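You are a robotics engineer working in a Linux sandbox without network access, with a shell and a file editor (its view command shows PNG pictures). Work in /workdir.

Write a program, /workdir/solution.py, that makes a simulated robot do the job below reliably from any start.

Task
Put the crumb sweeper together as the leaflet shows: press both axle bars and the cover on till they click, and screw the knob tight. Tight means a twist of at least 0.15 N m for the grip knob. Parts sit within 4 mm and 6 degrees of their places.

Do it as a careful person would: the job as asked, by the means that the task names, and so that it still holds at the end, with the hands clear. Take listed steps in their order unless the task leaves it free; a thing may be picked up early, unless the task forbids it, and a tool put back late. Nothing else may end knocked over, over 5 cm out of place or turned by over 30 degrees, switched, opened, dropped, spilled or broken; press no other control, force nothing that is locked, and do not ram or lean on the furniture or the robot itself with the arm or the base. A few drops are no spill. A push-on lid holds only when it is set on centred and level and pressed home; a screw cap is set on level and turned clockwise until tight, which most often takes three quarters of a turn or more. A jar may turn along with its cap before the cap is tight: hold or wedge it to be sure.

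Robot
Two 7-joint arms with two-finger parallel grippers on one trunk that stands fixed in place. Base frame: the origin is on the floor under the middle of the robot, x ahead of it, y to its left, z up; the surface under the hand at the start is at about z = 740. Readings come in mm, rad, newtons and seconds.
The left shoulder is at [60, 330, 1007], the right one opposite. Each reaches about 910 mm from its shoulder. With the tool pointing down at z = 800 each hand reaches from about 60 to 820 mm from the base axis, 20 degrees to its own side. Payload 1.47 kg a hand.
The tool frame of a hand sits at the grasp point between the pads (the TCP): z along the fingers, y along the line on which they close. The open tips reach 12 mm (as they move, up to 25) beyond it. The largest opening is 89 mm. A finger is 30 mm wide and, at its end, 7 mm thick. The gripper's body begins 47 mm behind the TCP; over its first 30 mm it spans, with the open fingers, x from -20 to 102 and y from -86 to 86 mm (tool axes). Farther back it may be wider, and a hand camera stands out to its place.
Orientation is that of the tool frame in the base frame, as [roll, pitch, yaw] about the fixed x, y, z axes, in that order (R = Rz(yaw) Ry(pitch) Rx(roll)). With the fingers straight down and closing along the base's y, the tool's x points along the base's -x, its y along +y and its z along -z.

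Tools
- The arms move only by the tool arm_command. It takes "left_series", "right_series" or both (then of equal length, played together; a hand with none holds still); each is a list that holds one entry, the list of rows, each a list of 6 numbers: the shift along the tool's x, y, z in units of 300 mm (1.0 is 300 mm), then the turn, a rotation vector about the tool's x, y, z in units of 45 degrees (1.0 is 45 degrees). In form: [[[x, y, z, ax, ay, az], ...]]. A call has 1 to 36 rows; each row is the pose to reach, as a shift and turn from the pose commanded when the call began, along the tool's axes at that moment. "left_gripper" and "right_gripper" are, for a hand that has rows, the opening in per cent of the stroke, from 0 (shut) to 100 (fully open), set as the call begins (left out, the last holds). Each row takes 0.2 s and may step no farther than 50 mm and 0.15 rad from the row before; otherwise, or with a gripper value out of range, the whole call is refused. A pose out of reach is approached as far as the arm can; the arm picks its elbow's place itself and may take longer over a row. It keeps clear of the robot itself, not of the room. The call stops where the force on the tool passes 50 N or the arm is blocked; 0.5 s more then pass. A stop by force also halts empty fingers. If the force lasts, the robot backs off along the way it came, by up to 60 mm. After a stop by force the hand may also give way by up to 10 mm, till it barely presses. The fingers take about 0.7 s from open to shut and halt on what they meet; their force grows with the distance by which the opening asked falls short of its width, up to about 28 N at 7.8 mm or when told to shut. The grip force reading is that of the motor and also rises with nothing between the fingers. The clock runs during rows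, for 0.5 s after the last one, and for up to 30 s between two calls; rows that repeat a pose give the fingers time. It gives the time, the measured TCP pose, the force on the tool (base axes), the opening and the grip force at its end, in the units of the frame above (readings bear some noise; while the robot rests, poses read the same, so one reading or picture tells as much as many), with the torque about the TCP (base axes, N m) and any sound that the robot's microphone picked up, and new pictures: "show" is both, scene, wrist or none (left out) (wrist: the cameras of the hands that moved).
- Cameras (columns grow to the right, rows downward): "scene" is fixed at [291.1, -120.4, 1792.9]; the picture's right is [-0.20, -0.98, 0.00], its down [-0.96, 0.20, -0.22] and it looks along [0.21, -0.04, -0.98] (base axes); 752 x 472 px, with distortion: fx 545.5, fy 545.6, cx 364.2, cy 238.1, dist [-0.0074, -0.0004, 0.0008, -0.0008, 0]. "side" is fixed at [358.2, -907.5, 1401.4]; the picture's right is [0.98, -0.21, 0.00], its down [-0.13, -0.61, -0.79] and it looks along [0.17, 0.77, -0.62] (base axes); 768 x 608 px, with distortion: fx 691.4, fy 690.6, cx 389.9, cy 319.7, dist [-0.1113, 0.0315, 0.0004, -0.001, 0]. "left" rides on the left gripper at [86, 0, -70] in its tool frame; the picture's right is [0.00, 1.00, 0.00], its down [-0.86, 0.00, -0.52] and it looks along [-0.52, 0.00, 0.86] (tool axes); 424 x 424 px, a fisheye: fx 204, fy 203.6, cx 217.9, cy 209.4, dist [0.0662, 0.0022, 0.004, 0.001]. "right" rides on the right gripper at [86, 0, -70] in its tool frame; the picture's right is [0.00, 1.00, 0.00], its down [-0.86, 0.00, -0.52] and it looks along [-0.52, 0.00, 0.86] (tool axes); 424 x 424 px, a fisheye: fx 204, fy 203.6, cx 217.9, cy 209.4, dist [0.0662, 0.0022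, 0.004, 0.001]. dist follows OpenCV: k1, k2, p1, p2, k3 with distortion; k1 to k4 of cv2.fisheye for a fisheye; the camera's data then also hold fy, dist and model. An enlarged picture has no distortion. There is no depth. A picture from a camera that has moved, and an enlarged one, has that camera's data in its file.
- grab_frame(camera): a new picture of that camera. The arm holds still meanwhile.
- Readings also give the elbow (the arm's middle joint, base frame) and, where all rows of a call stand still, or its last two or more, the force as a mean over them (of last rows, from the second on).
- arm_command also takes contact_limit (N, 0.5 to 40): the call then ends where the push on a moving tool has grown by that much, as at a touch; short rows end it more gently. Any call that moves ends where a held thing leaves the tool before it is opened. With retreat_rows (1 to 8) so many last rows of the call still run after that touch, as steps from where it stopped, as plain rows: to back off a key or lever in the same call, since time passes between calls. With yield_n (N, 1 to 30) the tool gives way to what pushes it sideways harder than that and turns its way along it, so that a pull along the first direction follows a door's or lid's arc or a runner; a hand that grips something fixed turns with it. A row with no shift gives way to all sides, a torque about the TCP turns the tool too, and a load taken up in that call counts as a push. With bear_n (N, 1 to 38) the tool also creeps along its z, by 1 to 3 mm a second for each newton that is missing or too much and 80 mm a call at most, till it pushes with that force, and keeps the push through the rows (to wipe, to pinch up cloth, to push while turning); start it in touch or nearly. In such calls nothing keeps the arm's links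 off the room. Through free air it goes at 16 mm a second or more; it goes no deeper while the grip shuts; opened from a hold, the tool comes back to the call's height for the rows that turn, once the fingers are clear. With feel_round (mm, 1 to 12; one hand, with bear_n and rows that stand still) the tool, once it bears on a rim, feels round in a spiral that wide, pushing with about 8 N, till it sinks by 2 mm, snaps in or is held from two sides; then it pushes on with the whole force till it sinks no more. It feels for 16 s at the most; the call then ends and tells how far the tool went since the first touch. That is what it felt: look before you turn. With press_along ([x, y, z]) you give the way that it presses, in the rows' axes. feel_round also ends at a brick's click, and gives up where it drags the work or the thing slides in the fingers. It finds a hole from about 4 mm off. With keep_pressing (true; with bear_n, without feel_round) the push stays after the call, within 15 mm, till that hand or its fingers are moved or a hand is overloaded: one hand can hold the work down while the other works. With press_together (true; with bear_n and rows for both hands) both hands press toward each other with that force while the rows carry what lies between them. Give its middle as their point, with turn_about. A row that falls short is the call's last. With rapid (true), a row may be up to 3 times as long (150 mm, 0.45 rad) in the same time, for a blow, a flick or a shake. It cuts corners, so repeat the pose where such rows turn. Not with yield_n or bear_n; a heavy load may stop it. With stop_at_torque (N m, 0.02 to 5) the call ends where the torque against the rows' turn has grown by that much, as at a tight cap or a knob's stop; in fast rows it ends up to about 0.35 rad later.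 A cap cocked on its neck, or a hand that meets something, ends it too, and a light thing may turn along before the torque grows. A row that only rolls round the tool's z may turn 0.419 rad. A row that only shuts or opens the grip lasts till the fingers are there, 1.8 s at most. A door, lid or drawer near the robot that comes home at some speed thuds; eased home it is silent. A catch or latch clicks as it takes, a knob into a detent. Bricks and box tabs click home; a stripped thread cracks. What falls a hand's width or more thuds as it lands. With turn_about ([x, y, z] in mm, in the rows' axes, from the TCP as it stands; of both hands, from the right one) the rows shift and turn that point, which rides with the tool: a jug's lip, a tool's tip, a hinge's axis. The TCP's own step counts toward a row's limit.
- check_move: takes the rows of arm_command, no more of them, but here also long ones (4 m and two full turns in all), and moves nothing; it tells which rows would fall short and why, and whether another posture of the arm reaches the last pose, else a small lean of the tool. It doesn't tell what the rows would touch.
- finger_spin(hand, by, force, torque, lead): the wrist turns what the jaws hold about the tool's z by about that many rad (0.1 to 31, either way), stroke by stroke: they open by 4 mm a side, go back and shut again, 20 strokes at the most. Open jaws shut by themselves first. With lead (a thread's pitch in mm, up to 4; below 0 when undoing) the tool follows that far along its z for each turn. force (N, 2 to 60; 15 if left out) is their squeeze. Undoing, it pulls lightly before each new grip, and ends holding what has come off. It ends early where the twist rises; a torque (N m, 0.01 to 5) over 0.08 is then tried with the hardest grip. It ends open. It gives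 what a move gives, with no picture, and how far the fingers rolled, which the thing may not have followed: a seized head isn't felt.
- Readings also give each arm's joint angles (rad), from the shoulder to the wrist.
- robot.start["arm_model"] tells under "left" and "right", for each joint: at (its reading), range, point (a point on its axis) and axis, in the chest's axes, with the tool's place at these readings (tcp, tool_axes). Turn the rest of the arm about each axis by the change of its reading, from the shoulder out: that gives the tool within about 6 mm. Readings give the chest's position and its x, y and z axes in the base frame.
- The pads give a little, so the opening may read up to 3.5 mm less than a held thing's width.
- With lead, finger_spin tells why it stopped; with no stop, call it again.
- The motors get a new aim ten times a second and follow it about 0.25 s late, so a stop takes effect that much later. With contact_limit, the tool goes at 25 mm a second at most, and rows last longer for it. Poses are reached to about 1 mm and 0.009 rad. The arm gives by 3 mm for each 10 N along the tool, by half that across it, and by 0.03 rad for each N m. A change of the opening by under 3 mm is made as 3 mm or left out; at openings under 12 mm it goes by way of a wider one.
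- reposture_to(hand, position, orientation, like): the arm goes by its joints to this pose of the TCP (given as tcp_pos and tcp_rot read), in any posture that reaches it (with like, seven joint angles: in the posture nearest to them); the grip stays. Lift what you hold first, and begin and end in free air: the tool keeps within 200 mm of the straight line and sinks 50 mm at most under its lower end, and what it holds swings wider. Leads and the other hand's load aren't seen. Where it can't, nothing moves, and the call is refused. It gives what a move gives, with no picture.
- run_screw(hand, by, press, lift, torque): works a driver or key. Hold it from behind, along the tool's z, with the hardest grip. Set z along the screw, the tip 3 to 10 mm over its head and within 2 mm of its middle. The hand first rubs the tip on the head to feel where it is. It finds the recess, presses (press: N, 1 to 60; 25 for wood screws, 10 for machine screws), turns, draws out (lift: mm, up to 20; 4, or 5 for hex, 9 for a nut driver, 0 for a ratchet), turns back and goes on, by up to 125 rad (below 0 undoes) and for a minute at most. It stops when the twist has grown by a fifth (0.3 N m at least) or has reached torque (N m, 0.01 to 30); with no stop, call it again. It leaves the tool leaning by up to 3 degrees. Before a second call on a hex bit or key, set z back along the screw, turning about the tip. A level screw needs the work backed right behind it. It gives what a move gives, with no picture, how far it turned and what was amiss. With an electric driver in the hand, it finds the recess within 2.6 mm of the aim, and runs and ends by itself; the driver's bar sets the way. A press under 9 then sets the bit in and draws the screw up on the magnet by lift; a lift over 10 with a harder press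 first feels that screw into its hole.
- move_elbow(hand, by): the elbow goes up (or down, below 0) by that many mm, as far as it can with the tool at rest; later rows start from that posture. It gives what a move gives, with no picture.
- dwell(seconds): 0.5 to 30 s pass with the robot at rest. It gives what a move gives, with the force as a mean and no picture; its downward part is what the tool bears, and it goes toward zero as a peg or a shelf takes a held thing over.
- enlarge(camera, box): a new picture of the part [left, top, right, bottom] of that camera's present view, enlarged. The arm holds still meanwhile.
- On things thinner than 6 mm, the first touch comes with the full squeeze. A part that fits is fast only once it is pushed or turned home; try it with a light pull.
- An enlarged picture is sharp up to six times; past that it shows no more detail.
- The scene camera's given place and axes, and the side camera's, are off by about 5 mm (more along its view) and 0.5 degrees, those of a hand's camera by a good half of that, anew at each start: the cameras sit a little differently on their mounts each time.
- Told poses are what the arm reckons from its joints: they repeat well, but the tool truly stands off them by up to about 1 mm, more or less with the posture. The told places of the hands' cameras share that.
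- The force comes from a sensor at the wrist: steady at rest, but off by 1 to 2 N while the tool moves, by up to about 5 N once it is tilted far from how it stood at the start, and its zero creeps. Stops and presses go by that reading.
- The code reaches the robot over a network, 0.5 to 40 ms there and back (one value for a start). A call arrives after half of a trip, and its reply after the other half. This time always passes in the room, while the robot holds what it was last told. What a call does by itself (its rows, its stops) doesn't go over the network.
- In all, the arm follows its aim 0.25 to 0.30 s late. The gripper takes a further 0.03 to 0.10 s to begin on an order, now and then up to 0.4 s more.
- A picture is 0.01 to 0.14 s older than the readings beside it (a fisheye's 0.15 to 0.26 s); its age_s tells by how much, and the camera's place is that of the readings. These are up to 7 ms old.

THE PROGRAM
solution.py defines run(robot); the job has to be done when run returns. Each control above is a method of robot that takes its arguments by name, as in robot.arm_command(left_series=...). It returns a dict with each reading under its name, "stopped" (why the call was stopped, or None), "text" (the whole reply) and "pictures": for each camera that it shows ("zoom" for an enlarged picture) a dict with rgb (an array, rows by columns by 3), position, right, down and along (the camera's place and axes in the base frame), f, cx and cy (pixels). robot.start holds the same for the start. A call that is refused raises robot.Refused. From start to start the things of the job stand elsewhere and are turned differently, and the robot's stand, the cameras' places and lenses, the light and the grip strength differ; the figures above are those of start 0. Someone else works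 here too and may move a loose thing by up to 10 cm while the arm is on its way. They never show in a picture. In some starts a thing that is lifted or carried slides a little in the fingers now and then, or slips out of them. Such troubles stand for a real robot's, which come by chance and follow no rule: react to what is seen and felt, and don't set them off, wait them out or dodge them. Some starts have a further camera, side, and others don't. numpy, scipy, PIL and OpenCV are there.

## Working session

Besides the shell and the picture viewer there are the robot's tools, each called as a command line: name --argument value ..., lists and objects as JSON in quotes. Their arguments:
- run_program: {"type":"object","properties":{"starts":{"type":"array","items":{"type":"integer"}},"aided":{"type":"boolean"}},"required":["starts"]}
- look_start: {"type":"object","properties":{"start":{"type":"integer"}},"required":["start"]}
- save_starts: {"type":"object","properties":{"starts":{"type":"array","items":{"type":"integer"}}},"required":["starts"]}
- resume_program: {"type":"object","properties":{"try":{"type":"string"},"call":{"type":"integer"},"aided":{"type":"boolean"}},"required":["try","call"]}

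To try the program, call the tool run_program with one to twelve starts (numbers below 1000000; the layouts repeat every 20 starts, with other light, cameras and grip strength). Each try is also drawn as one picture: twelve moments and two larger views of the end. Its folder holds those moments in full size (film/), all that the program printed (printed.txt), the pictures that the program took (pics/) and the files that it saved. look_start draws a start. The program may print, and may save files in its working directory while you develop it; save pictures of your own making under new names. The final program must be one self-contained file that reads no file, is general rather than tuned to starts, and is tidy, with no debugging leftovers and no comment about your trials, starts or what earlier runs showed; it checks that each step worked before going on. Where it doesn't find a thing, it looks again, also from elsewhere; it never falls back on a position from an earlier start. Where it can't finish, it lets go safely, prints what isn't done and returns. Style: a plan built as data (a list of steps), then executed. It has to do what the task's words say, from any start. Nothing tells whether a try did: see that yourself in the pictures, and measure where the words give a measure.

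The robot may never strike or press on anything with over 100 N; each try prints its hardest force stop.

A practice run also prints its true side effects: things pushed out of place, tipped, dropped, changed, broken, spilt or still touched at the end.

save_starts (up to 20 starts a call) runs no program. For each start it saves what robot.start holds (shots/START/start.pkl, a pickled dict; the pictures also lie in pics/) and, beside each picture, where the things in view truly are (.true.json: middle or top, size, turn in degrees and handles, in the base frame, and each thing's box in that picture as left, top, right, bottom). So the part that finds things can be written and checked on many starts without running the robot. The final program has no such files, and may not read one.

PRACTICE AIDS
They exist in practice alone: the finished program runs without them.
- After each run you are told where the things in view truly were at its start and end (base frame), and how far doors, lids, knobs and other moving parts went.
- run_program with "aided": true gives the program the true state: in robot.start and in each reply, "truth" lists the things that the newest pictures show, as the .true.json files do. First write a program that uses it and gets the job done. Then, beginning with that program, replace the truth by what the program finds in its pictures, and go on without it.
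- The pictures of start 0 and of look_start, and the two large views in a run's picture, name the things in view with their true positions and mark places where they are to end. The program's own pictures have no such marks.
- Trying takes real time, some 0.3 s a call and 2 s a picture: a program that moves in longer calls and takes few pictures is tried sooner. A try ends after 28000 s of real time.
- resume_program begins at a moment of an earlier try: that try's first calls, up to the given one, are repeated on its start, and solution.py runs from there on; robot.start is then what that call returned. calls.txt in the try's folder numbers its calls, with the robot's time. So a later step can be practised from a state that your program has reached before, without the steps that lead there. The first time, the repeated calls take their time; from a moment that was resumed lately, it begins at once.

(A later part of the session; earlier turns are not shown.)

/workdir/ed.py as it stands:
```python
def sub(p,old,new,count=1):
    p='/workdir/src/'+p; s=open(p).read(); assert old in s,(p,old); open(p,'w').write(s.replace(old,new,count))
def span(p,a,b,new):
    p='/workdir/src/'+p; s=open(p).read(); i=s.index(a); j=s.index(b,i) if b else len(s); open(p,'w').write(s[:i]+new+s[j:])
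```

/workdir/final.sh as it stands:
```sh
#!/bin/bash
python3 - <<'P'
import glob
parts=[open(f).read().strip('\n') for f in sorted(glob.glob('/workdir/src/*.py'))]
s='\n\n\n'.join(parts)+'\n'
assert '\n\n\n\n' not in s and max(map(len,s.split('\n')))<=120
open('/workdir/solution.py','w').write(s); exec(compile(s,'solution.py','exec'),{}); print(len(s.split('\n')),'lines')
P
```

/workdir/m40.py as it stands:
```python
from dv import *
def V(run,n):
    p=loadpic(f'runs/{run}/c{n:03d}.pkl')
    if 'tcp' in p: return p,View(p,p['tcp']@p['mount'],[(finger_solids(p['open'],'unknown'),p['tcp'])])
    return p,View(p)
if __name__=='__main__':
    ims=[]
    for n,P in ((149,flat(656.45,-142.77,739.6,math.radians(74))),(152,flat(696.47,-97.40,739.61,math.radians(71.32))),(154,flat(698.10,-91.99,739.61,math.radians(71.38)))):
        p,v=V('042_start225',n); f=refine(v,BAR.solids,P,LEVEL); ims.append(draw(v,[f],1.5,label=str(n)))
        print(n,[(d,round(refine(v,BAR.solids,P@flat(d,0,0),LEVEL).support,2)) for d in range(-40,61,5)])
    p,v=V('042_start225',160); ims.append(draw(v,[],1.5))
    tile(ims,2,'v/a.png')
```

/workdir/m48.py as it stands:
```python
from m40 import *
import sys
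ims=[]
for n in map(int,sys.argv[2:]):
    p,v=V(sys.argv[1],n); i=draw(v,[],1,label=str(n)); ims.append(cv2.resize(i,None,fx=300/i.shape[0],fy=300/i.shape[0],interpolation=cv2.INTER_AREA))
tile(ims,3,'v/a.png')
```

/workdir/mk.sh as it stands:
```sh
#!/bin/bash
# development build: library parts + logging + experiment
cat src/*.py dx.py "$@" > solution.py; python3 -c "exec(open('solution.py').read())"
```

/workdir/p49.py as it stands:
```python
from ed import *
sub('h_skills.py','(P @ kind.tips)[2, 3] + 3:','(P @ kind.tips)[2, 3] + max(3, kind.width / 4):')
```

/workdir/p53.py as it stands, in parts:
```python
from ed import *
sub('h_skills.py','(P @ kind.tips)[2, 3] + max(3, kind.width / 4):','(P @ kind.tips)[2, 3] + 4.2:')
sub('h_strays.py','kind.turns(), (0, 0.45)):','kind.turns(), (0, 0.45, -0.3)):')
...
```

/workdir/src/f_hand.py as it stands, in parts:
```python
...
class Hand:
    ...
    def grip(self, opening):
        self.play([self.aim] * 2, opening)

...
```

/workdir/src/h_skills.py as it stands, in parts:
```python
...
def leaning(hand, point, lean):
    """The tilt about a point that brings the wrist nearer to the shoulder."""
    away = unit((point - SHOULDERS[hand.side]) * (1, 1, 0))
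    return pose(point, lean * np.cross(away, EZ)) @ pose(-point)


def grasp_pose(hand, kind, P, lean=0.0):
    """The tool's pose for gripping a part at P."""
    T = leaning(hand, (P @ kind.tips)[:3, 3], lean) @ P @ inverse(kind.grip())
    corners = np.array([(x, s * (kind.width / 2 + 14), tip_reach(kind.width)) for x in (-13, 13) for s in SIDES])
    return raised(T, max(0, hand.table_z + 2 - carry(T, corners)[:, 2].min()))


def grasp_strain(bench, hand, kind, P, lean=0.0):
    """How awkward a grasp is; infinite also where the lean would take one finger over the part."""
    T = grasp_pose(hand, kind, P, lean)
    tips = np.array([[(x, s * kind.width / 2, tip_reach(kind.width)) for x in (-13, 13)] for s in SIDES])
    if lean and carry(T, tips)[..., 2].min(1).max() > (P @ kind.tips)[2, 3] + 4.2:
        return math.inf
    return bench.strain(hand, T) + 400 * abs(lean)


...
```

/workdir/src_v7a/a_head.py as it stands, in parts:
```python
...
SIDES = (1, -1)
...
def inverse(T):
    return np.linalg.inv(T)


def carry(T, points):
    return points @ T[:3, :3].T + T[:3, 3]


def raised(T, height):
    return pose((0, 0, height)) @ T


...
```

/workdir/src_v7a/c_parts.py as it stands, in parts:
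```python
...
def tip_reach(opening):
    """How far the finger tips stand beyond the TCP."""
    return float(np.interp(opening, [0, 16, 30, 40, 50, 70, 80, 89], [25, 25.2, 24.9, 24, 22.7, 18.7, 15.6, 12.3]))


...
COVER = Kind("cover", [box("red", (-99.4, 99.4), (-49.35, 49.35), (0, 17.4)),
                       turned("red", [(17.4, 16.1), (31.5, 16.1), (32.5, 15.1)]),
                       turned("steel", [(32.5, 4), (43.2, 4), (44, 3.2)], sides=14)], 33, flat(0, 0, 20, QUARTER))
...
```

```bash
cd /workdir && grep -nE "FAR|DRAW|STRAY|SETBACK|SHORT|PICK|ROUTEGAP" runs/048_start6/log.txt | cut -c1-160 | tail -22; grep -A12 "PICK crumb pan right lean 0.3" runs/048_start6/log.txt | cut -c1-190 | head -14; echo; grep -nE "FAR|DRAW|STRAY|SETBACK|SHORT|PICK|ROUTEGAP" runs/048_start1/log.txt | cut -c1-160; sed -n 6,32p runs/048_start1/log.txt | cut -c1-190
```

```text
182:== PICK brush roller right lean -0.15
197:== PICK brush roller right lean 0
228:== PICK crumb pan right lean 0
239:FAR crumb pan [717.56 -570.03 740.21] yaw 69.95 tilt 0.00 182.98709031417224
249:SETBACK injected
260:STRAY crumb pan ('up', '[797.22 -599.15 752.04] yaw 69.92 tilt 0.02', 'room 273') truth None
261:== PICK crumb pan right lean 0
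262:      ROUTEGAP -38
295:== PICK crumb pan right lean 0.3
306:SETBACK the fingers have missed the crumb pan
317:STRAY crumb pan ('up', '[810.40 -604.21 752.09] yaw 69.31 tilt 0.02', 'room 287') truth None
318:DRAW crumb pan [810.40 -604.21 740.07] yaw 69.31 tilt 0.02
319:SETBACK the crumb pan is out of reach
330:STRAY crumb pan ('up', '[810.31 -604.31 752.13] yaw 69.15 tilt 0.02', 'room 287') truth None
331:DRAW crumb pan [810.32 -604.31 740.11] yaw 69.15 tilt 0.02
332:SETBACK the crumb pan is out of reach
343:STRAY crumb pan ('up', '[810.50 -604.10 752.11] yaw 69.28 tilt 0.02', 'room 287') truth None
344:DRAW crumb pan [810.50 -604.10 740.09] yaw 69.28 tilt 0.02
345:SETBACK the crumb pan is out of reach
356:STRAY crumb pan ('up', '[810.20 -604.56 752.11] yaw 69.57 tilt 0.02', 'room 287') truth None
357:DRAW crumb pan [810.20 -604.56 740.09] yaw 69.57 tilt 0.02
358:SETBACK the crumb pan is out of reach
== PICK crumb pan right lean 0.3
#206 388s travel<approach<pick r [790.20 -597.30 831.70] yaw 70.02 tilt 17.17 F [-0.3  0.5  0.5] T [-0.05 -0.03 -0.04] o 44.8 q7 -1.33
#207 pic right look<sight<pick
      fit fit_on_table [797.20 -599.56 740.24] yaw 69.91 tilt 0.01 sup 0.94 n 144
#208 390s pick<pick<fetch r [790.30 -597.40 797.20] yaw 70.02 tilt 17.17 F [0.1 0.2 0.4] T [-0.01  0.03 -0.04] o 44.8 q7 -1.32
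#209 pic right look<sight<pick
      fit fit_on_table [797.10 -600.61 740.20] yaw 69.52 tilt 0.03 sup 0.83 n 264
#210 392s pick<pick<fetch r [790.40 -598.40 793.30] yaw 69.50 tilt 17.22 F [0.  0.5 0.1] T [-0.06 -0.02 -0.05] o 44.8 q7 -1.31
#211 393s lower<grasp<pick r [790.40 -599.10 781.60] yaw 69.50 tilt 17.22 F [-0.2  0.9  0. ] T [-0.12 -0.04 -0.06] o 44.8 q7 -1.31
#212 394s grip<grasp<pick r [790.50 -599.50 783.80] yaw 69.50 tilt 17.28 F [-0.4  0.2  3.5] T [-0.05 -0.02 -0.04] o 3.1 q7 -1.31
#213 396s grip<grasp<pick r [790.00 -599.00 781.10] yaw 69.50 tilt 17.11 F [0.3 0.7 0.3] T [-0.08  0.04 -0.06] o 44.8 q7 -1.31
SETBACK the fingers have missed the crumb pan
#214 397s rise<free_hand<run r [790.00 -599.00 811.90] yaw 69.50 tilt 17.11 F [-0.2  0.3  0. ] T [-0.04 -0.04 -0.04] o 44.8 q7 -1.32

6:== PICK wheel axle left lean 0
14:SETBACK the wheel axle is not where it was
16:== PICK wheel axle left lean 0
25:SETBACK the fingers met something at the wheel axle
38:STRAY wheel axle ('up', '[535.55 176.56 748.94] yaw 153.71 tilt 0.01', 'room 14') truth None
57:STRAY wheel axle ('up', '[359.40 -200.71 748.76] yaw 134.97 tilt 0.00', 'room 51') truth None
58:== PICK wheel axle left lean 0
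69:FAR near wheel axle [248.00 330.00 748.81] yaw 90.00 tilt 0.00 104.77694854722955 17.0
74:SETBACK injected
83:STRAY wheel axle ('up', '[249.90 330.14 748.76] yaw 89.94 tilt 0.00', 'room 67') truth None
84:== PICK wheel axle left lean 0
115:== PICK wheel axle left lean -0.15
130:== PICK wheel axle left lean 0
161:== PICK brush roller left lean 0
172:FAR near brush roller [248.00 330.00 751.69] yaw 90.00 tilt 0.00 119.34379684744052 19.899993896484375
177:SETBACK injected
186:STRAY brush roller ('up', '[245.85 330.24 751.64] yaw 89.27 tilt 0.00', 'room 68') truth None
187:== PICK brush roller left lean 0
218:== PICK brush roller left lean -0.15
233:== PICK brush roller left lean 0
264:== PICK crumb pan left lean 0
275:FAR crumb pan [760.00 330.00 739.98] yaw 90.00 tilt 0.00 189.13519841416485
284:SETBACK injected
293:STRAY crumb pan ('up', '[846.63 328.65 751.84] yaw 89.65 tilt 0.01', 'room 234') truth None
294:== PICK crumb pan left lean 0
325:== PICK crumb pan left lean 0.3
340:== PICK crumb pan left lean 0
351:FAR crumb pan [760.00 330.00 740.10] yaw 90.00 tilt 0.00 189.14079932085664
360:SETBACK injected
369:STRAY crumb pan ('up', '[846.18 329.81 751.93] yaw 89.95 tilt 0.01', 'room 388') truth None
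370:== PICK crumb pan left lean 0.3
385:== PICK crumb pan left lean 0
416:== PICK axle bar left lean 0
427:FAR axle bar [759.13 295.01 739.82] yaw 87.14 tilt 0.00 92.94028491277072
436:SETBACK injected
445:STRAY axle bar ('up', '[792.78 292.52 744.79] yaw 87.11 tilt 0.03', 'room 282') truth None
446:== PICK axle bar right lean 0
480:== PICK axle bar left lean 0.15
496:== PICK axle bar left lean 0
507:FAR axle bar [759.13 295.01 739.82] yaw 87.14 tilt 0.00 92.94028491277072
516:SETBACK injected
525:STRAY axle bar ('up', '[763.33 294.98 744.80] yaw 86.88 tilt 0.03', 'room 357') truth None
526:== PICK axle bar left lean 0
== PICK wheel axle left lean 0
#5 29s travel<approach<pick l [461.00 161.00 819.90] yaw -26.93 tilt 0.27 F [ 0.1 -0.2 -0.1] T [0.03 0.02 0.01] o 27.6 q7 -0.04
#6 pic left look<sight<pick
      fit look [463.06 159.12 823.28] yaw -26.96 tilt 0.27 sup 1.00 n 158
      fit fit_on_table [458.35 154.93 748.97] yaw -26.92 tilt 0.01 sup 0.94 n 171
#7 32s pick<pick<fetch l [458.50 154.00 791.00] yaw -26.93 tilt 0.27 F [ 0.4  0.2 -0.1] T [-0.03  0.06  0.  ] o 27.6 q7 0.00
#8 pic left look<sight<pick
      fit fit_on_table [455.23 161.90 749.00] yaw -24.72 tilt 0.00 sup 0.01 n 152
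SETBACK the wheel axle is not where it was
#9 36s rise<free_hand<run l [458.90 154.30 821.20] yaw -26.93 tilt 0.35 F [ 0.1  0.2 -0.1] T [-0.04  0.02  0.  ] o 27.6 q7 -0.03
== PICK wheel axle left lean 0
#10 38s travel<approach<pick l [523.60 173.80 820.10] yaw -26.47 tilt 0.09 F [ 0.1 -0.2  0. ] T [0.03 0.03 0.01] o 27.6 q7 -0.08
#11 pic left look<sight<pick
      fit fit_on_table [535.17 176.90 748.98] yaw -26.20 tilt 0.01 sup 0.91 n 149
#12 40s pick<pick<fetch l [535.30 176.70 791.00] yaw -26.47 tilt 0.09 F [0.3 0.  0. ] T [0.   0.04 0.  ] o 17.6 q7 -0.08
#13 pic left look<sight<pick
      fit fit_on_table [535.51 176.99 748.98] yaw -26.49 tilt 0.01 sup 0.91 n 180
#14 42s pick<pick<fetch l [535.90 176.70 787.50] yaw -26.47 tilt 0.09 F [ 0.3 -0.3  0.3] T [0.04 0.03 0.01] o 17.6 q7 -0.07
#15 43s lower<grasp<pick l [535.30 176.60 780.40] yaw -26.47 tilt 0.09 F [ 0.  -0.1  0. ] T [0.02 0.01 0.  ] o 17.6 q7 -0.07 STOP row 4 (
SETBACK the fingers met something at the wheel axle
#16 44s rise<free_hand<run l [535.30 176.40 810.30] yaw -26.47 tilt 0.09 F [ 0.2  0.1 -0.1] T [-0.01  0.03  0.01] o 17.6 q7 -0.09
#17 48s travel<park<use l [379.90 520.00 1000.20] yaw 60.39 tilt 0.11 F [0.3 0.  0.1] T [0.01 0.05 0.  ] o 17.6 q7 0.57
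#18 pic scene overviews<find_stray<recover
#19 pic side overviews<find_stray<recover
#20 52s travel<approach<look_round l [477.50 147.20 870.00] yaw -25.67 tilt 0.19 F [ 0.  -0.2 -0.1] T [0.03 0.01 0.  ] o 39.6 q7 -0.01
#21 pic left look<look_round<find_stray
      fit fit_on_table [556.09 88.63 739.99] yaw 164.32 tilt 0.01 sup 0.88 n 144
```

```bash
cd /workdir && grep "^#15 " runs/048_start1/log.txt; grep -l "fingers met" runs/0[34]*/printed.txt | while read f; do echo $f $(grep -c "fingers met" $f) $(grep -c inject $f); done; grep -h "lower<grasp.*STOP" runs/0[34]*/log.txt | cut -c1-170 | head -30; python3 m48.py 048_start1 11 13
```

```text
#15 43s lower<grasp<pick l [535.30 176.60 780.40] yaw -26.47 tilt 0.09 F [ 0.  -0.1  0. ] T [0.02 0.01 0.  ] o 17.6 q7 -0.07 STOP row 4 (
runs/042_start112/printed.txt 7 1
runs/042_start225/printed.txt 1 1
runs/048_start1/printed.txt 1 6
#343 1218s lower<grasp<take_up r [508.10 -278.20 824.20] yaw 85.89 tilt 17.30 F [-1.  -0.2  1.1] T [ 0.03 -0.12 -0.01] o 49.6 q7 -1.29 STOP row 3 (
#404 1611s lower<grasp<take_up r [534.40 -260.00 833.20] yaw 18.51 tilt 0.15 F [0.  0.6 0.8] T [-0.1   0.02 -0.02] o 44.4 q7 -0.48 STOP row 6 (
#417 1665s lower<grasp<take_up r [530.30 -287.00 833.50] yaw -51.80 tilt 0.21 F [0.6 0.7 0.4] T [-0.1   0.08 -0.02] o 44.4 q7 1.07 STOP row 2 (
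#428 1714s lower<grasp<take_up r [521.80 -299.70 832.90] yaw -32.49 tilt 0.09 F [0.2 0.5 0.2] T [-0.08  0.02 -0.02] o 49.6 q7 0.66 STOP row 2 (
#439 1761s lower<grasp<take_up r [531.40 -288.50 833.80] yaw -47.10 tilt 0.09 F [0.3 0.4 0.1] T [-0.06  0.03 -0.02] o 44.4 q7 0.91 STOP row 2 (
#450 1808s lower<grasp<take_up r [527.10 -283.70 833.70] yaw -69.50 tilt 0.35 F [0.5 0.5 0.5] T [-0.1   0.07 -0.02] o 44.4 q7 1.28 STOP row 3 (
#461 1856s lower<grasp<take_up r [519.50 -293.90 832.80] yaw -24.98 tilt 0.19 F [ 0.5 -0.1  0.5] T [ 0.02  0.09 -0.01] o 49.6 q7 0.46 STOP row 3 (
#335 592s lower<grasp<take_up r [539.10 -154.50 796.90] yaw 25.61 tilt 0.23 F [ 0.1 -0.2  0.6] T [ 0.01 -0.01  0.01] o 49.3 q7 0.05 STOP row 11 
#428 726s lower<grasp<take_up r [510.40 -135.30 794.10] yaw -92.13 tilt 0.31 F [ 0.4 -0.2  0. ] T [0.02 0.04 0.01] o 18.1 q7 1.98 STOP row 6 (
#15 43s lower<grasp<pick l [535.30 176.60 780.40] yaw -26.47 tilt 0.09 F [ 0.  -0.1  0. ] T [0.02 0.01 0.  ] o 17.6 q7 -0.07 STOP row 4 (
```

View /workdir/v/a.png

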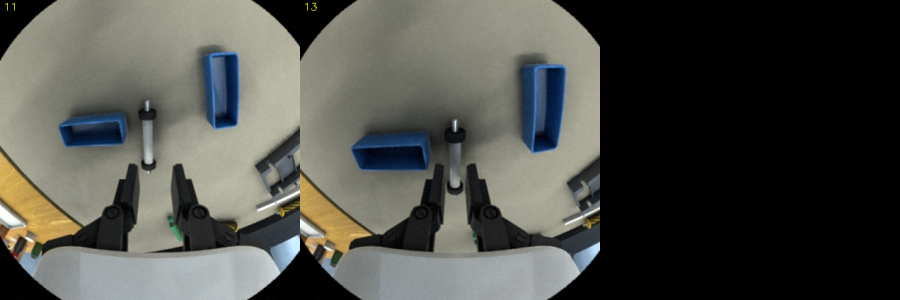

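```bash
cd /workdir && cat > p54.py <<'E'
from ed import *
span('h_skills.py','def grasp_pose','def grasp_strain','''def grasp_pose(hand, kind, P, lean=0.0):
    """The tool's pose for gripping a part at P; a lean that lifts one finger is made up for if there is room."""
    upright = P @ inverse(kind.grip())
    T = leaning(hand, (P @ kind.tips)[:3, 3], lean) @ upright
    sink = 0 if kind is COVER else abs(T[2, 1] - upright[2, 1]) * kind.width / 2
    corners = np.array([(x, s * (kind.width / 2 + 14), tip_reach(kind.width)) for x in (-13, 13) for s in SIDES])
    return raised(T, max(-sink, hand.table_z + 2 - carry(T, corners)[:, 2].min()))


''')
sub('h_skills.py','(P @ kind.tips)[2, 3] + 4.2:','(P @ kind.tips)[2, 3] + 3:')
E
python3 p54.py && ./final.sh && python3 m51.py
```

```text
1744 lines
('axle bar', False) {0: 40}
('axle bar', True) {0: 1177, 'LEAFLET': 1, 0.15: 5}
('brush roller', False) {0: 38, 0.15: 2}
('brush roller', True) {0: 1110, 0.3: 5, 0.15: 18, 0.45: 1, 'NONE': 1, 'LEAFLET': 1}
('comb', False) {0: 20}
('comb', True) {0: 588, 0.45: 1, 0.15: 11}
('cover', False) {0: 20}
('cover', True) {0: 571, 0.15: 6}
('crumb pan', False) {0: 37, 0.15: 2, 0.3: 1}
('crumb pan', True) {0: 1003, 0.15: 59, 0.3: 14, 0.45: 4}
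('grip knob', False) {0: 20}
('grip knob', True) {0: 589, -0.15: 1, 0.45: 1}
('wheel axle', False) {0: 40}
('wheel axle', True) {0.15: 12, 0: 1163, 0.3: 3, -0.15: 3, -0.3: 1, 'LEAFLET': 1}
axle bar [(0, 'LEAFLET', 737, -151, -92)]
brush roller [(10, 'NONE', 808, 50, -52), (16, 'LEAFLET', 722, 184, 47)]
wheel axle [(11, 'LEAFLET', 706, -167, -98)]
```

```bash
cd /workdir && cp -r src src_v7b && ./mk.sh
```

```text
(no output)
```

run_program --starts '[241,245,246,247,248,249,250,251,252,253,254,263]'

```text
start 241: the program ran to its end; ended at 574 s after 361 calls; force stops 0; side effects: none; picture: runs/049_start241/film.png
truly, at the start (base frame, mm): sweeper chassis middle [415.0, -49.0, 754.0], turned -71.0 degrees; wheel axle middle [458.0, 155.0, 749.0], turned 63.0 degrees; brush roller middle [295.0, 134.0, 752.0], turned -39.0 degrees; crumb pan middle [556.0, 88.0, 752.0], turned 75.0 degrees; wheel axle middle [551.0, -114.0, 749.0], turned 31.0 degrees; brush roller middle [245.0, -43.0, 752.0], turned -4.0 degrees; crumb pan middle [576.0, 221.0, 752.0], turned -24.0 degrees; brush comb middle [342.0, 218.0, 751.0], turned -96.0 degrees; axle bar middle [610.0, -135.0, 745.0], turned 85.0 degrees; axle bar middle [295.0, -39.0, 745.0], turned -95.0 degrees; sweeper cover middle [513.0, -357.0, 762.0], turned -42.0 degrees; grip knob middle [342.0, -320.0, 757.0], turned -69.0 degrees; leaflet middle [787.0, -132.0, 873.0], turned -91.0 degrees
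truly, at the end (base frame, mm): sweeper chassis middle [419.0, -49.0, 754.0], turned -68.0 degrees; wheel axle middle [390.0, 22.0, 749.0], turned -68.0 degrees; brush roller middle [425.0, -67.0, 752.0], turned 112.0 degrees; crumb pan middle [401.0, -3.0, 755.0], turned 112.0 degrees; wheel axle middle [447.0, -121.0, 749.0], turned 112.0 degrees; brush roller middle [412.0, -31.0, 752.0], turned 112.0 degrees; crumb pan middle [437.0, -96.0, 755.0], turned -68.0 degrees; brush comb middle [418.0, -50.0, 758.0], turned -68.0 degrees; axle bar middle [457.0, -34.0, 765.0], turned 112.0 degrees; axle bar middle [381.0, -65.0, 765.0], turned -68.0 degrees; sweeper cover middle [419.0, -49.0, 778.0], turned -68.0 degrees; grip knob middle [419.0, -49.0, 806.0], turned -45.0 degrees; white dish middle [535.0, 695.0, 748.0], turned -90.0 degrees
put in the wheel axle: the wheel axle is not where it was
The sweeper is put together and its knob is tight.

start 245: the program ran to its end; ended at 926 s after 548 calls; force stops 0; side effects: none; picture: runs/049_start245/film.png
truly, at the start (base frame, mm): sweeper chassis middle [540.0, -150.0, 754.0], turned -90.0 degrees; wheel axle middle [425.0, -53.0, 749.0], turned -162.0 degrees; brush roller middle [412.0, -196.0, 752.0], turned -28.0 degrees; crumb pan middle [662.0, 58.0, 752.0], turned 103.0 degrees; wheel axle middle [616.0, 157.0, 749.0], turned -86.0 degrees; brush roller middle [368.0, 63.0, 752.0], turned 67.0 degrees; crumb pan middle [590.0, 36.0, 752.0], turned 6.0 degrees; brush comb middle [410.0, 176.0, 751.0], turned -127.0 degrees; axle bar middle [654.0, -145.0, 745.0], turned -108.0 degrees; axle bar middle [499.0, 77.0, 745.0], turned 102.0 degrees; sweeper cover middle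 [658.0, -438.0, 762.0], turned -92.0 degrees; grip knob middle [553.0, -412.0, 757.0], turned -174.0 degrees
truly, at the end (base frame, mm): sweeper chassis middle [552.0, -144.0, 754.0], turned -90.0 degrees; brush roller middle [551.0, -125.0, 752.0], turned -90.0 degrees; wheel axle middle [552.0, -67.0, 749.0], turned -90.0 degrees; crumb pan middle [552.0, -96.0, 755.0], turned -90.0 degrees; axle bar middle [511.0, -144.0, 765.0], turned -90.0 degrees; axle bar middle [593.0, -144.0, 765.0], turned 90.0 degrees; sweeper cover middle [552.0, -144.0, 778.0], turned -90.0 degrees; grip knob middle [552.0, -144.0, 806.0], turned 149.0 degrees; toothpick pot middle [430.0, 715.0, 770.0], turned -90.0 degrees; soy sauce cruet middle [470.0, 800.0, 783.0], turned -90.0 degrees; white dish middle [635.0, 645.0, 748.0], turned -90.0 degrees; vinegar cruet middle [560.0, 795.0, 783.0], turned -90.0 degrees
put in the wheel axle: the wheel axle has slipped
put in the comb: the comb has slipped
put in the cover: the cover has slipped
put in the cover: the cover has slipped
put in the cover: the cover has slipped
set on the grip knob: the grip knob has slipped
The sweeper is put together and its knob is tight.

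start 246: the program ran to its end; ended at 579 s after 370 calls; force stops 0; side effects: none; picture: runs/049_start246/film.png
truly, at the start (base frame, mm): sweeper chassis middle [381.0, -76.0, 754.0], turned 112.0 degrees; wheel axle middle [270.0, 214.0, 749.0], turned -67.0 degrees; brush roller middle [346.0, 143.0, 752.0], turned 88.0 degrees; crumb pan middle [628.0, -26.0, 752.0], turned 26.0 degrees; wheel axle middle [462.0, 139.0, 749.0], turned 82.0 degrees; brush roller middle [525.0, 37.0, 752.0], turned 137.0 degrees; crumb pan middle [431.0, 187.0, 752.0], turned -92.0 degrees; brush comb middle [456.0, 345.0, 751.0], turned 63.0 degrees; axle bar middle [368.0, 78.0, 745.0], turned -168.0 degrees; axle bar middle [275.0, -178.0, 745.0], turned -92.0 degrees; sweeper cover middle [538.0, -361.0, 762.0], turned 46.0 degrees; grip knob middle [387.0, -377.0, 757.0], turned -105.0 degrees; leaflet middle [789.0, -114.0, 873.0], turned -89.0 degrees
truly, at the end (base frame, mm): sweeper chassis middle [388.0, -79.0, 754.0], turned 116.0 degrees; wheel axle middle [354.0, -10.0, 749.0], turned -64.0 degrees; brush roller middle [397.0, -96.0, 752.0], turned 116.0 degrees; crumb pan middle [410.0, -124.0, 755.0], turned 116.0 degrees; wheel axle middle [422.0, -149.0, 749.0], turned 116.0 degrees; brush roller middle [380.0, -62.0, 752.0], turned 116.0 degrees; crumb pan middle [367.0, -35.0, 755.0], turned -64.0 degrees; brush comb middle [388.0, -80.0, 758.0], turned 116.0 degrees; axle bar middle [425.0, -61.0, 765.0], turned 116.0 degrees; axle bar middle [351.0, -97.0, 765.0], turned -64.0 degrees; sweeper cover middle [388.0, -79.0, 778.0], turned 116.0 degrees; grip knob middle [388.0, -79.0, 806.0], turned -73.0 degrees; white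 dish middle [535.0, 745.0, 748.0], turned -90.0 degrees; toothpick pot middle [330.0, 815.0, 770.0], turned -90.0 degrees; tasting cup middle [305.0, -840.0, 757.0], turned -90.0 degrees; funnel lid middle [395.0, -850.0, 748.0], turned -90.0 degrees
The sweeper is put together and its knob is tight.

start 247: the program ran to its end; ended at 583 s after 369 calls; force stops 0; side effects: none; picture: runs/049_start247/film.png
truly, at the start (base frame, mm): sweeper chassis middle [510.0, 26.0, 754.0], turned 180.0 degrees; wheel axle middle [386.0, 189.0, 749.0], turned -126.0 degrees; brush roller middle [593.0, 123.0, 752.0], turned -90.0 degrees; crumb pan middle [690.0, 283.0, 752.0], turned -25.0 degrees; wheel axle middle [581.0, 251.0, 749.0], turned -52.0 degrees; brush roller middle [439.0, 368.0, 752.0], turned -141.0 degrees; crumb pan middle [571.0, -81.0, 752.0], turned 45.0 degrees; brush comb middle [566.0, 378.0, 751.0], turned 53.0 degrees; axle bar middle [377.0, -17.0, 745.0], turned -89.0 degrees; axle bar middle [319.0, 10.0, 745.0], turned -90.0 degrees; sweeper cover middle [589.0, -239.0, 762.0], turned 157.0 degrees; grip knob middle [340.0, -212.0, 757.0], turned 92.0 degrees
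truly, at the end (base frame, mm): sweeper chassis middle [518.0, 25.0, 754.0], turned 179.0 degrees; wheel axle middle [596.0, 24.0, 749.0], turned 179.0 degrees; brush roller middle [537.0, 25.0, 752.0], turned 179.0 degrees; crumb pan middle [469.0, 25.0, 755.0], turned 180.0 degrees; wheel axle middle [441.0, 25.0, 749.0], turned 179.0 degrees; brush roller middle [499.0, 25.0, 752.0], turned 179.0 degrees; crumb pan middle [568.0, 25.0, 755.0], turned -1.0 degrees; brush comb middle [518.0, 25.0, 758.0], turned -1.0 degrees; axle bar middle [518.0, -16.0, 765.0], turned -1.0 degrees; axle bar middle [519.0, 66.0, 765.0], turned 0.0 degrees; sweeper cover middle [518.0, 25.0, 778.0], turned 179.0 degrees; grip knob middle [518.0, 25.0, 806.0], turned 96.0 degrees; tasting cup middle [355.0, -790.0, 757.0], turned -90.0 degrees; funnel lid middle [445.0, -800.0, 748.0], turned -90.0 degrees; filter disc middle [540.0, -805.0, 767.0], turned -90.0 degrees; toothpick pot middle [380.0, 865.0, 770.0], turned -90.0 degrees
put in the comb: the comb is not where it was
put in the axle bar: the axle bar is not where it was
The sweeper is put together and its knob is tight.

start 248: the program ran to its end; ended at 664 s after 422 calls; force stops 0; side effects: none; picture: runs/049_start248/film.png
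truly, at the start (base frame, mm): sweeper chassis middle [552.0, -123.0, 754.0], turned -93.0 degrees; wheel axle middle [391.0, 29.0, 749.0], turned 166.0 degrees; brush roller middle [677.0, -208.0, 752.0], turned -139.0 degrees; crumb pan middle [700.0, -67.0, 752.0], turned 106.0 degrees; wheel axle middle [413.0, 141.0, 749.0], turned -67.0 degrees; brush roller middle [569.0, 171.0, 752.0], turned -80.0 degrees; crumb pan middle [736.0, 51.0, 752.0], turned 14.0 degrees; brush comb middle [658.0, 35.0, 751.0], turned -133.0 degrees; axle bar middle [377.0, -118.0, 745.0], turned -120.0 degrees; axle bar middle [453.0, -181.0, 745.0], turned 91.0 degrees; sweeper cover middle [531.0, -412.0, 762.0], turned -80.0 degrees; grip knob middle [361.0, -249.0, 757.0], turned -5.0 degrees
truly, at the end (base frame, mm): sweeper chassis middle [560.0, -119.0, 754.0], turned -90.0 degrees; wheel axle middle [560.0, -42.0, 749.0], turned 90.0 degrees; brush roller middle [560.0, -100.0, 752.0], turned -90.0 degrees; crumb pan middle [561.0, -70.0, 755.0], turned 90.0 degrees; wheel axle middle [559.0, -196.0, 749.0], turned -90.0 degrees; brush roller middle [560.0, -138.0, 752.0], turned -90.0 degrees; crumb pan middle [559.0, -168.0, 755.0], turned 90.0 degrees; brush comb middle [560.0, -119.0, 758.0], turned -90.0 degrees; axle bar middle [519.0, -119.0, 765.0], turned -90.0 degrees; axle bar middle [601.0, -119.0, 765.0], turned 90.0 degrees; sweeper cover middle [560.0, -119.0, 778.0], turned -90.0 degrees; grip knob middle [560.0, -119.0, 806.0], turned 44.0 degrees; toothpick pot middle [430.0, 765.0, 770.0], turned -90.0 degrees; white dish middle [635.0, 695.0, 748.0], turned -90.0 degrees; soy sauce cruet middle [470.0, 850.0, 783.0], turned -90.0 degrees; vinegar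 cruet middle [560.0, 845.0, 783.0], turned -90.0 degrees
put in the crumb pan: the crumb pan has slipped
put in the crumb pan: the crumb pan is not where it was
The sweeper is put together and its knob is tight.

start 249: the program ran to its end; ended at 625 s after 397 calls; force stops 0; side effects: none; picture: runs/049_start249/film.png
truly, at the start (base frame, mm): sweeper chassis middle [428.0, -85.0, 754.0], turned -97.0 degrees; wheel axle middle [406.0, 315.0, 749.0], turned -138.0 degrees; brush roller middle [584.0, -73.0, 752.0], turned -58.0 degrees; crumb pan middle [583.0, 293.0, 752.0], turned -59.0 degrees; wheel axle middle [343.0, 94.0, 749.0], turned 160.0 degrees; brush roller middle [477.0, 141.0, 752.0], turned 10.0 degrees; crumb pan middle [568.0, 159.0, 752.0], turned -83.0 degrees; brush comb middle [409.0, 132.0, 751.0], turned -167.0 degrees; axle bar middle [339.0, -83.0, 745.0], turned -83.0 degrees; axle bar middle [278.0, -13.0, 745.0], turned 93.0 degrees; sweeper cover middle [511.0, -363.0, 762.0], turned 61.0 degrees; grip knob middle [563.0, -191.0, 757.0], turned -95.0 degrees; leaflet middle [804.0, -7.0, 873.0], turned -84.0 degrees
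truly, at the end (base frame, mm): sweeper chassis middle [437.0, -88.0, 754.0], turned -96.0 degrees; wheel axle middle [428.0, -165.0, 749.0], turned -96.0 degrees; brush roller middle [434.0, -107.0, 752.0], turned -96.0 degrees; crumb pan middle [432.0, -138.0, 755.0], turned -96.0 degrees; wheel axle middle [445.0, -12.0, 749.0], turned 84.0 degrees; brush roller middle [439.0, -69.0, 752.0], turned 83.0 degrees; crumb pan middle [441.0, -39.0, 755.0], turned -96.0 degrees; brush comb middle [437.0, -88.0, 758.0], turned -96.0 degrees; axle bar middle [396.0, -84.0, 765.0], turned -96.0 degrees; axle bar middle [477.0, -92.0, 765.0], turned 84.0 degrees; sweeper cover middle [437.0, -88.0, 778.0], turned 84.0 degrees; grip knob middle [437.0, -88.0, 806.0], turned -52.0 degrees; white dish middle [535.0, 745.0, 748.0], turned -90.0 degrees; tasting cup middle [305.0, -840.0, 757.0], turned -90.0 degrees; funnel lid middle [395.0, -850.0, 748.0], turned -90.0 degrees; vinegar cruet middle [460.0, 895.0, 783.0], turned -90.0 degrees
put in the comb: the comb has slipped
The sweeper is put together and its knob is tight.

start 250: the program ran to its end; ended at 666 s after 405 calls; force stops 0; side effects: none; picture: runs/049_start250/film.png
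truly, at the start (base frame, mm): sweeper chassis middle [697.0, -101.0, 754.0], turned 92.0 degrees; wheel axle middle [512.0, -196.0, 749.0], turned -13.0 degrees; brush roller middle [764.0, 57.0, 752.0], turned -130.0 degrees; crumb pan middle [611.0, 196.0, 752.0], turned 15.0 degrees; wheel axle middle [634.0, 86.0, 749.0], turned -118.0 degrees; brush roller middle [490.0, 98.0, 752.0], turned -164.0 degrees; crumb pan middle [744.0, 182.0, 752.0], turned -139.0 degrees; brush comb middle [421.0, 156.0, 751.0], turned 24.0 degrees; axle bar middle [475.0, -6.0, 745.0], turned 158.0 degrees; axle bar middle [398.0, -207.0, 745.0], turned -79.0 degrees; sweeper cover middle [647.0, -381.0, 762.0], turned -82.0 degrees; grip knob middle [496.0, -303.0, 757.0], turned -57.0 degrees
truly, at the end (base frame, mm): sweeper chassis middle [706.0, -96.0, 754.0], turned 92.0 degrees; wheel axle middle [703.0, -19.0, 749.0], turned -88.0 degrees; crumb pan middle [707.0, -145.0, 755.0], turned -88.0 degrees; brush comb middle [705.0, -96.0, 758.0], turned -88.0 degrees; axle bar middle [665.0, -97.0, 765.0], turned -88.0 degrees; sweeper cover middle [706.0, -96.0, 778.0], turned -88.0 degrees; grip knob middle [706.0, -96.0, 806.0], turned -50.0 degrees; white dish middle [685.0, 695.0, 748.0], turned -90.0 degrees; tasting cup middle [455.0, -890.0, 757.0], turned -90.0 degrees
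put in the cover: the cover is not where it was
The sweeper is put together and its knob is tight.

start 251: the program ran to its end; ended at 565 s after 357 calls; force stops 1, the hardest at 50 N; side effects: none; picture: runs/049_start251/film.png
truly, at the start (base frame, mm): sweeper chassis middle [500.0, -207.0, 754.0], turned -180.0 degrees; wheel axle middle [660.0, -101.0, 749.0], turned 163.0 degrees; brush roller middle [394.0, 182.0, 752.0], turned 6.0 degrees; crumb pan middle [518.0, 203.0, 752.0], turned 104.0 degrees; wheel axle middle [480.0, 21.0, 749.0], turned -57.0 degrees; brush roller middle [493.0, -66.0, 752.0], turned 82.0 degrees; crumb pan middle [588.0, 36.0, 752.0], turned -94.0 degrees; brush comb middle [607.0, 133.0, 751.0], turned 99.0 degrees; axle bar middle [369.0, -134.0, 745.0], turned -89.0 degrees; axle bar middle [327.0, -82.0, 745.0], turned -95.0 degrees; sweeper cover middle [521.0, -433.0, 762.0], turned 163.0 degrees; grip knob middle [326.0, -298.0, 757.0], turned -17.0 degrees; leaflet middle [822.0, -240.0, 873.0], turned -96.0 degrees
truly, at the end (base frame, mm): sweeper chassis middle [507.0, -204.0, 754.0], turned -175.0 degrees; wheel axle middle [430.0, -210.0, 749.0], turned -175.0 degrees; brush roller middle [526.0, -202.0, 752.0], turned 5.0 degrees; crumb pan middle [458.0, -208.0, 755.0], turned -176.0 degrees; wheel axle middle [584.0, -198.0, 749.0], turned 5.0 degrees; brush roller middle [488.0, -206.0, 752.0], turned -175.0 degrees; crumb pan middle [557.0, -200.0, 755.0], turned 5.0 degrees; brush comb middle [507.0, -204.0, 758.0], turned -175.0 degrees; axle bar middle [510.0, -245.0, 765.0], turned -176.0 degrees; axle bar middle [504.0, -163.0, 765.0], turned -175.0 degrees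; sweeper cover middle [507.0, -204.0, 778.0], turned -175.0 degrees; grip knob middle [507.0, -204.0, 806.0], turned -7.0 degrees; toothpick pot middle [380.0, 715.0, 770.0], turned -90.0 degrees; white dish middle [585.0, 645.0, 748.0], turned -90.0 degrees; soy sauce cruet middle [420.0, 800.0, 783.0], turned -90.0 degrees; vinegar cruet middle [510.0, 795.0, 783.0], turned -90.0 degrees
The sweeper is put together and its knob is tight.

start 252: the program ran to its end; ended at 622 s after 391 calls; force stops 0; side effects: none; picture: runs/049_start252/film.png
truly, at the start (base frame, mm): sweeper chassis middle [538.0, -232.0, 754.0], turned -86.0 degrees; wheel axle middle [618.0, -36.0, 749.0], turned -105.0 degrees; brush roller middle [536.0, 178.0, 752.0], turned 59.0 degrees; crumb pan middle [528.0, -43.0, 752.0], turned -2.0 degrees; wheel axle middle [642.0, 103.0, 749.0], turned 180.0 degrees; brush roller middle [560.0, 42.0, 752.0], turned 58.0 degrees; crumb pan middle [741.0, -18.0, 752.0], turned -73.0 degrees; brush comb middle [437.0, 59.0, 751.0], turned -81.0 degrees; axle bar middle [693.0, -220.0, 745.0], turned -35.0 degrees; axle bar middle [398.0, -289.0, 745.0], turned 106.0 degrees; sweeper cover middle [697.0, -511.0, 762.0], turned 172.0 degrees; grip knob middle [505.0, -512.0, 757.0], turned -126.0 degrees; toothpick pot middle [430.0, 665.0, 770.0], turned -90.0 degrees; soy sauce cruet middle [470.0, 750.0, 783.0], turned -90.0 degrees; white dish middle [635.0, 595.0, 748.0], turned -90.0 degrees; vinegar cruet middle [560.0, 745.0, 783.0], turned -90.0 degrees
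truly, at the end (base frame, mm): sweeper chassis middle [545.0, -231.0, 754.0], turned -84.0 degrees; wheel axle middle [537.0, -155.0, 749.0], turned -84.0 degrees; brush roller middle [547.0, -250.0, 752.0], turned 96.0 degrees; crumb pan middle [540.0, -182.0, 755.0], turned -84.0 degrees; wheel axle middle [553.0, -308.0, 749.0], turned -84.0 degrees; brush roller middle [543.0, -213.0, 752.0], turned 96.0 degrees; crumb pan middle [550.0, -281.0, 755.0], turned -84.0 degrees; brush comb middle [545.0, -231.0, 758.0], turned -84.0 degrees; axle bar middle [504.0, -236.0, 765.0], turned 96.0 degrees; axle bar middle [586.0, -227.0, 765.0], turned -84.0 degrees; sweeper cover middle [545.0, -231.0, 778.0], turned -84.0 degrees; grip knob middle [545.0, -231.0, 806.0], turned -71.0 degrees; toothpick pot middle [430.0, 665.0, 770.0], turned -90.0 degrees; white dish middle [635.0, 595.0, 748.0], turned -90.0 degrees
The sweeper is put together and its knob is tight.

start 253: the program ran to its end; ended at 569 s after 377 calls; force stops 0; side effects: none; picture: runs/049_start253/film.png
truly, at the start (base frame, mm): sweeper chassis middle [525.0, -20.0, 754.0], turned -84.0 degrees; wheel axle middle [516.0, 130.0, 749.0], turned 91.0 degrees; brush roller middle [648.0, -29.0, 752.0], turned -113.0 degrees; crumb pan middle [523.0, 317.0, 752.0], turned 47.0 degrees; wheel axle middle [460.0, 164.0, 749.0], turned 89.0 degrees; brush roller middle [674.0, 161.0, 752.0], turned -76.0 degrees; crumb pan middle [672.0, 66.0, 752.0], turned 143.0 degrees; brush comb middle [684.0, 264.0, 751.0], turned 171.0 degrees; axle bar middle [441.0, -92.0, 745.0], turned -86.0 degrees; axle bar middle [387.0, 8.0, 745.0], turned -94.0 degrees; sweeper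 cover middle [626.0, -332.0, 762.0], turned 103.0 degrees; grip knob middle [419.0, -238.0, 757.0], turned 25.0 degrees
truly, at the end (base frame, mm): sweeper chassis middle [535.0, -18.0, 754.0], turned -85.0 degrees; wheel axle middle [540.0, -95.0, 749.0], turned 95.0 degrees; brush roller middle [536.0, -37.0, 752.0], turned -85.0 degrees; crumb pan middle [530.0, 31.0, 755.0], turned 95.0 degrees; wheel axle middle [528.0, 59.0, 749.0], turned 94.0 degrees; brush roller middle [533.0, 1.0, 752.0], turned 95.0 degrees; crumb pan middle [539.0, -67.0, 755.0], turned 95.0 degrees; brush comb middle [534.0, -18.0, 758.0], turned 95.0 degrees; axle bar middle [494.0, -22.0, 765.0], turned -85.0 degrees; axle bar middle [575.0, -15.0, 765.0], turned -85.0 degrees; sweeper cover middle [535.0, -18.0, 778.0], turned 95.0 degrees; grip knob middle [535.0, -18.0, 806.0], turned 81.0 degrees; toothpick pot middle [430.0, 815.0, 770.0], turned -90.0 degrees; tasting cup middle [405.0, -840.0, 757.0], turned -90.0 degrees; white dish middle [635.0, 745.0, 748.0], turned -90.0 degrees; soy sauce cruet middle [470.0, 900.0, 783.0], turned -90.0 degrees
put in the brush roller: the brush roller is not where it was
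The sweeper is put together and its knob is tight.

start 254: the program ran to its end; ended at 570 s after 373 calls; force stops 0; side effects: none; picture: runs/049_start254/film.png
truly, at the start (base frame, mm): sweeper chassis middle [540.0, -150.0, 754.0], turned -90.0 degrees; wheel axle middle [506.0, 34.0, 749.0], turned -35.0 degrees; brush roller middle [595.0, 125.0, 752.0], turned -93.0 degrees; crumb pan middle [605.0, 219.0, 752.0], turned 137.0 degrees; wheel axle middle [400.0, -37.0, 749.0], turned 101.0 degrees; brush roller middle [434.0, 141.0, 752.0], turned -166.0 degrees; crumb pan middle [602.0, 29.0, 752.0], turned 81.0 degrees; brush comb middle [401.0, -89.0, 751.0], turned -70.0 degrees; axle bar middle [404.0, -218.0, 745.0], turned 142.0 degrees; axle bar middle [653.0, -216.0, 745.0], turned 118.0 degrees; sweeper cover middle [568.0, -459.0, 762.0], turned -4.0 degrees; grip knob middle [480.0, -334.0, 757.0], turned 33.0 degrees
truly, at the end (base frame, mm): sweeper chassis middle [552.0, -144.0, 754.0], turned -91.0 degrees; wheel axle middle [554.0, -67.0, 749.0], turned -91.0 degrees; brush roller middle [552.0, -163.0, 752.0], turned -90.0 degrees; crumb pan middle [551.0, -193.0, 755.0], turned 90.0 degrees; wheel axle middle [551.0, -221.0, 749.0], turned 90.0 degrees; brush roller middle [553.0, -124.0, 752.0], turned 89.0 degrees; crumb pan middle [553.0, -94.0, 755.0], turned 89.0 degrees; brush comb middle [553.0, -143.0, 758.0], turned -91.0 degrees; axle bar middle [511.0, -143.0, 765.0], turned 89.0 degrees; axle bar middle [593.0, -144.0, 765.0], turned -91.0 degrees; sweeper cover middle [552.0, -144.0, 778.0], turned 89.0 degrees; grip knob middle [552.0, -144.0, 806.0], turned 34.0 degrees; white dish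 middle [635.0, 645.0, 748.0], turned -90.0 degrees
The sweeper is put together and its knob is tight.

start 263: the program ran to its end; ended at 598 s after 384 calls; force stops 0; side effects: none; picture: runs/049_start263/film.png
truly, at the start (base frame, mm): sweeper chassis middle [529.0, -31.0, 754.0], turned -23.0 degrees; wheel axle middle [444.0, 115.0, 749.0], turned -111.0 degrees; brush roller middle [406.0, 213.0, 752.0], turned 38.0 degrees; crumb pan middle [701.0, 230.0, 752.0], turned 83.0 degrees; wheel axle middle [553.0, 301.0, 749.0], turned 178.0 degrees; brush roller middle [733.0, 64.0, 752.0], turned -15.0 degrees; crumb pan middle [706.0, -66.0, 752.0], turned -164.0 degrees; brush comb middle [672.0, 74.0, 751.0], turned -168.0 degrees; axle bar middle [373.0, -215.0, 745.0], turned 91.0 degrees; axle bar middle [335.0, 85.0, 745.0], turned 96.0 degrees; sweeper cover middle [553.0, -375.0, 762.0], turned 69.0 degrees; grip knob middle [596.0, -194.0, 757.0], turned 94.0 degrees
truly, at the end (base frame, mm): sweeper chassis middle [533.0, -24.0, 754.0], turned -24.0 degrees; wheel axle middle [462.0, 7.0, 749.0], turned 156.0 degrees; brush roller middle [515.0, -16.0, 752.0], turned -24.0 degrees; crumb pan middle [488.0, -5.0, 755.0], turned -24.0 degrees; wheel axle middle [603.0, -56.0, 749.0], turned 156.0 degrees; brush roller middle [550.0, -32.0, 752.0], turned -24.0 degrees; crumb pan middle [578.0, -44.0, 755.0], turned 156.0 degrees; brush comb middle [532.0, -25.0, 758.0], turned 156.0 degrees; axle bar middle [549.0, 14.0, 765.0], turned -24.0 degrees; axle bar middle [516.0, -61.0, 765.0], turned -24.0 degrees; sweeper cover middle [533.0, -24.0, 778.0], turned 156.0 degrees; grip knob middle [533.0, -24.0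, 806.0], turned 120.0 degrees; toothpick pot middle [430.0, 815.0, 770.0], turned -90.0 degrees; tasting cup middle [405.0, -840.0, 757.0], turned -90.0 degrees; white dish middle [635.0, 745.0, 748.0], turned -90.0 degrees; soy sauce cruet middle [470.0, 900.0, 783.0], turned -90.0 degrees
put in the brush roller: the brush roller has slipped
The sweeper is put together and its knob is tight.
```

```bash
cd /workdir && grep -H "ROUTEGAP\|SHORT [0-9][0-9]" runs/049_*/log.txt | cut -c1-90 | awk '{print}' | head -40; grep -B4 -A4 "passed its limit" runs/049_start251/log.txt | cut -c1-330; grep -nE "STRAY|SETBACK|PICK cover|PICK grip" runs/049_start245/log.txt | cut -c1-160
```

```text
runs/049_start245/log.txt:SHORT 12.408431805348396 False
runs/049_start245/log.txt:SHORT 283.60910657851355 False
runs/049_start245/log.txt:SHORT 138.14164502438538 False
runs/049_start245/log.txt:SHORT 141.9943974887908 False
runs/049_start248/log.txt:SHORT 50.22887353040291 False
runs/049_start249/log.txt:SHORT 102.5032817014238 False
runs/049_start250/log.txt:SHORT 294.09252638346186 False
runs/049_start250/log.txt:SHORT 568.2387702365969 False
#223 342s press_home<run<run r [471.50 -205.40 807.90] yaw 89.90 tilt 0.24 F [ 0.5 -0.2  1.3] T [0.03 0.1  0.01] o 0.0 q7 -1.23
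#224 343s lower<press_home<run r [472.00 -205.20 799.90] yaw 89.90 tilt 0.24 F [0.4 0.1 1.6] T [-0.01  0.13  0.  ] o 0.0 q7 -1.22 STOP row 5 (
#225 345s bear<press_home<run r [472.00 -205.40 799.90] yaw 90.01 tilt 0.15 F [-0.1  0.6  4.8] T [0.01 0.12 0.01] o 0.0 q7 -1.22
#226 347s bear<press_home<run r [473.10 -205.30 799.60] yaw 89.90 tilt 0.15 F [-3.5 -0.8 15. ] T [-0.07  0.22 -0.04] o 0.0 q7 -1.22
#227 348s bear<press_home<run r [473.40 -205.00 798.70] yaw 89.73 tilt 0.12 F [-0.1 -0.5  2.2] T [0.03 0.14 0.01] o 0.0 q7 -1.21 heard: snap STOP row 6 (the force on the tool passed its limit at 50 N (the readings are from after the stop); the commanded pose is now the measured one
#228 350s rise<press_home<run r [473.30 -205.10 834.70] yaw 89.78 tilt 0.02 F [ 0.8 -0.1  1. ] T [0.02 0.13 0.  ] o 0.0 q7 -1.24
== PICK grip knob right lean 0
#229 353s travel<approach<pick r [323.10 -303.00 830.70] yaw -0.11 tilt 0.21 F [0.4 0.1 1. ] T [ 0.    0.08 -0.01] o 61.2 q7 -0.06
#230 pic right look<sight<pick
54:SETBACK the wheel axle has slipped
66:STRAY wheel axle ('up', '[533.41 -207.36 759.83] yaw -163.79 tilt 14.72', 'room 0') truth None
85:STRAY wheel axle ('up', '[419.57 -39.47 748.98] yaw -135.27 tilt 0.01', 'room 53') truth None
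197:SETBACK the comb has slipped
210:STRAY comb ('up', '[541.90 -147.70 756.97] yaw 179.60 tilt 1.46', 'room 0') truth None
227:STRAY comb ('up', '[420.32 -20.17 751.29] yaw -135.40 tilt 0.01', 'room 50') truth None
401:== PICK cover right lean 0
415:SETBACK the cover has slipped
424:STRAY cover ('up', '[652.28 -433.51 761.48] yaw 87.33 tilt 0.10', 'room 31') truth None
425:== PICK cover right lean 0
437:SETBACK the cover has slipped
450:STRAY cover ('up', '[459.86 59.76 761.75] yaw 179.66 tilt 0.08', 'room 61') truth None
451:== PICK cover left lean 0
465:SETBACK the cover has slipped
474:STRAY cover ('up', '[471.12 21.48 761.54] yaw -162.29 tilt 0.09', 'room 28') truth None
475:== PICK cover right lean 0
514:== PICK grip knob right lean 0
528:SETBACK the grip knob has slipped
537:STRAY grip knob ('rolled2', '[612.59 -375.44 757.85] yaw -81.66 tilt 0.01', 'room 110') truth None
547:== PICK grip knob right lean 0
562:== PICK grip knob right lean 0
586:STRAY grip knob ('up', '[396.84 -294.15 757.77] yaw 125.45 tilt 0.00', 'room 91') truth None
587:== PICK grip knob right lean 0
```

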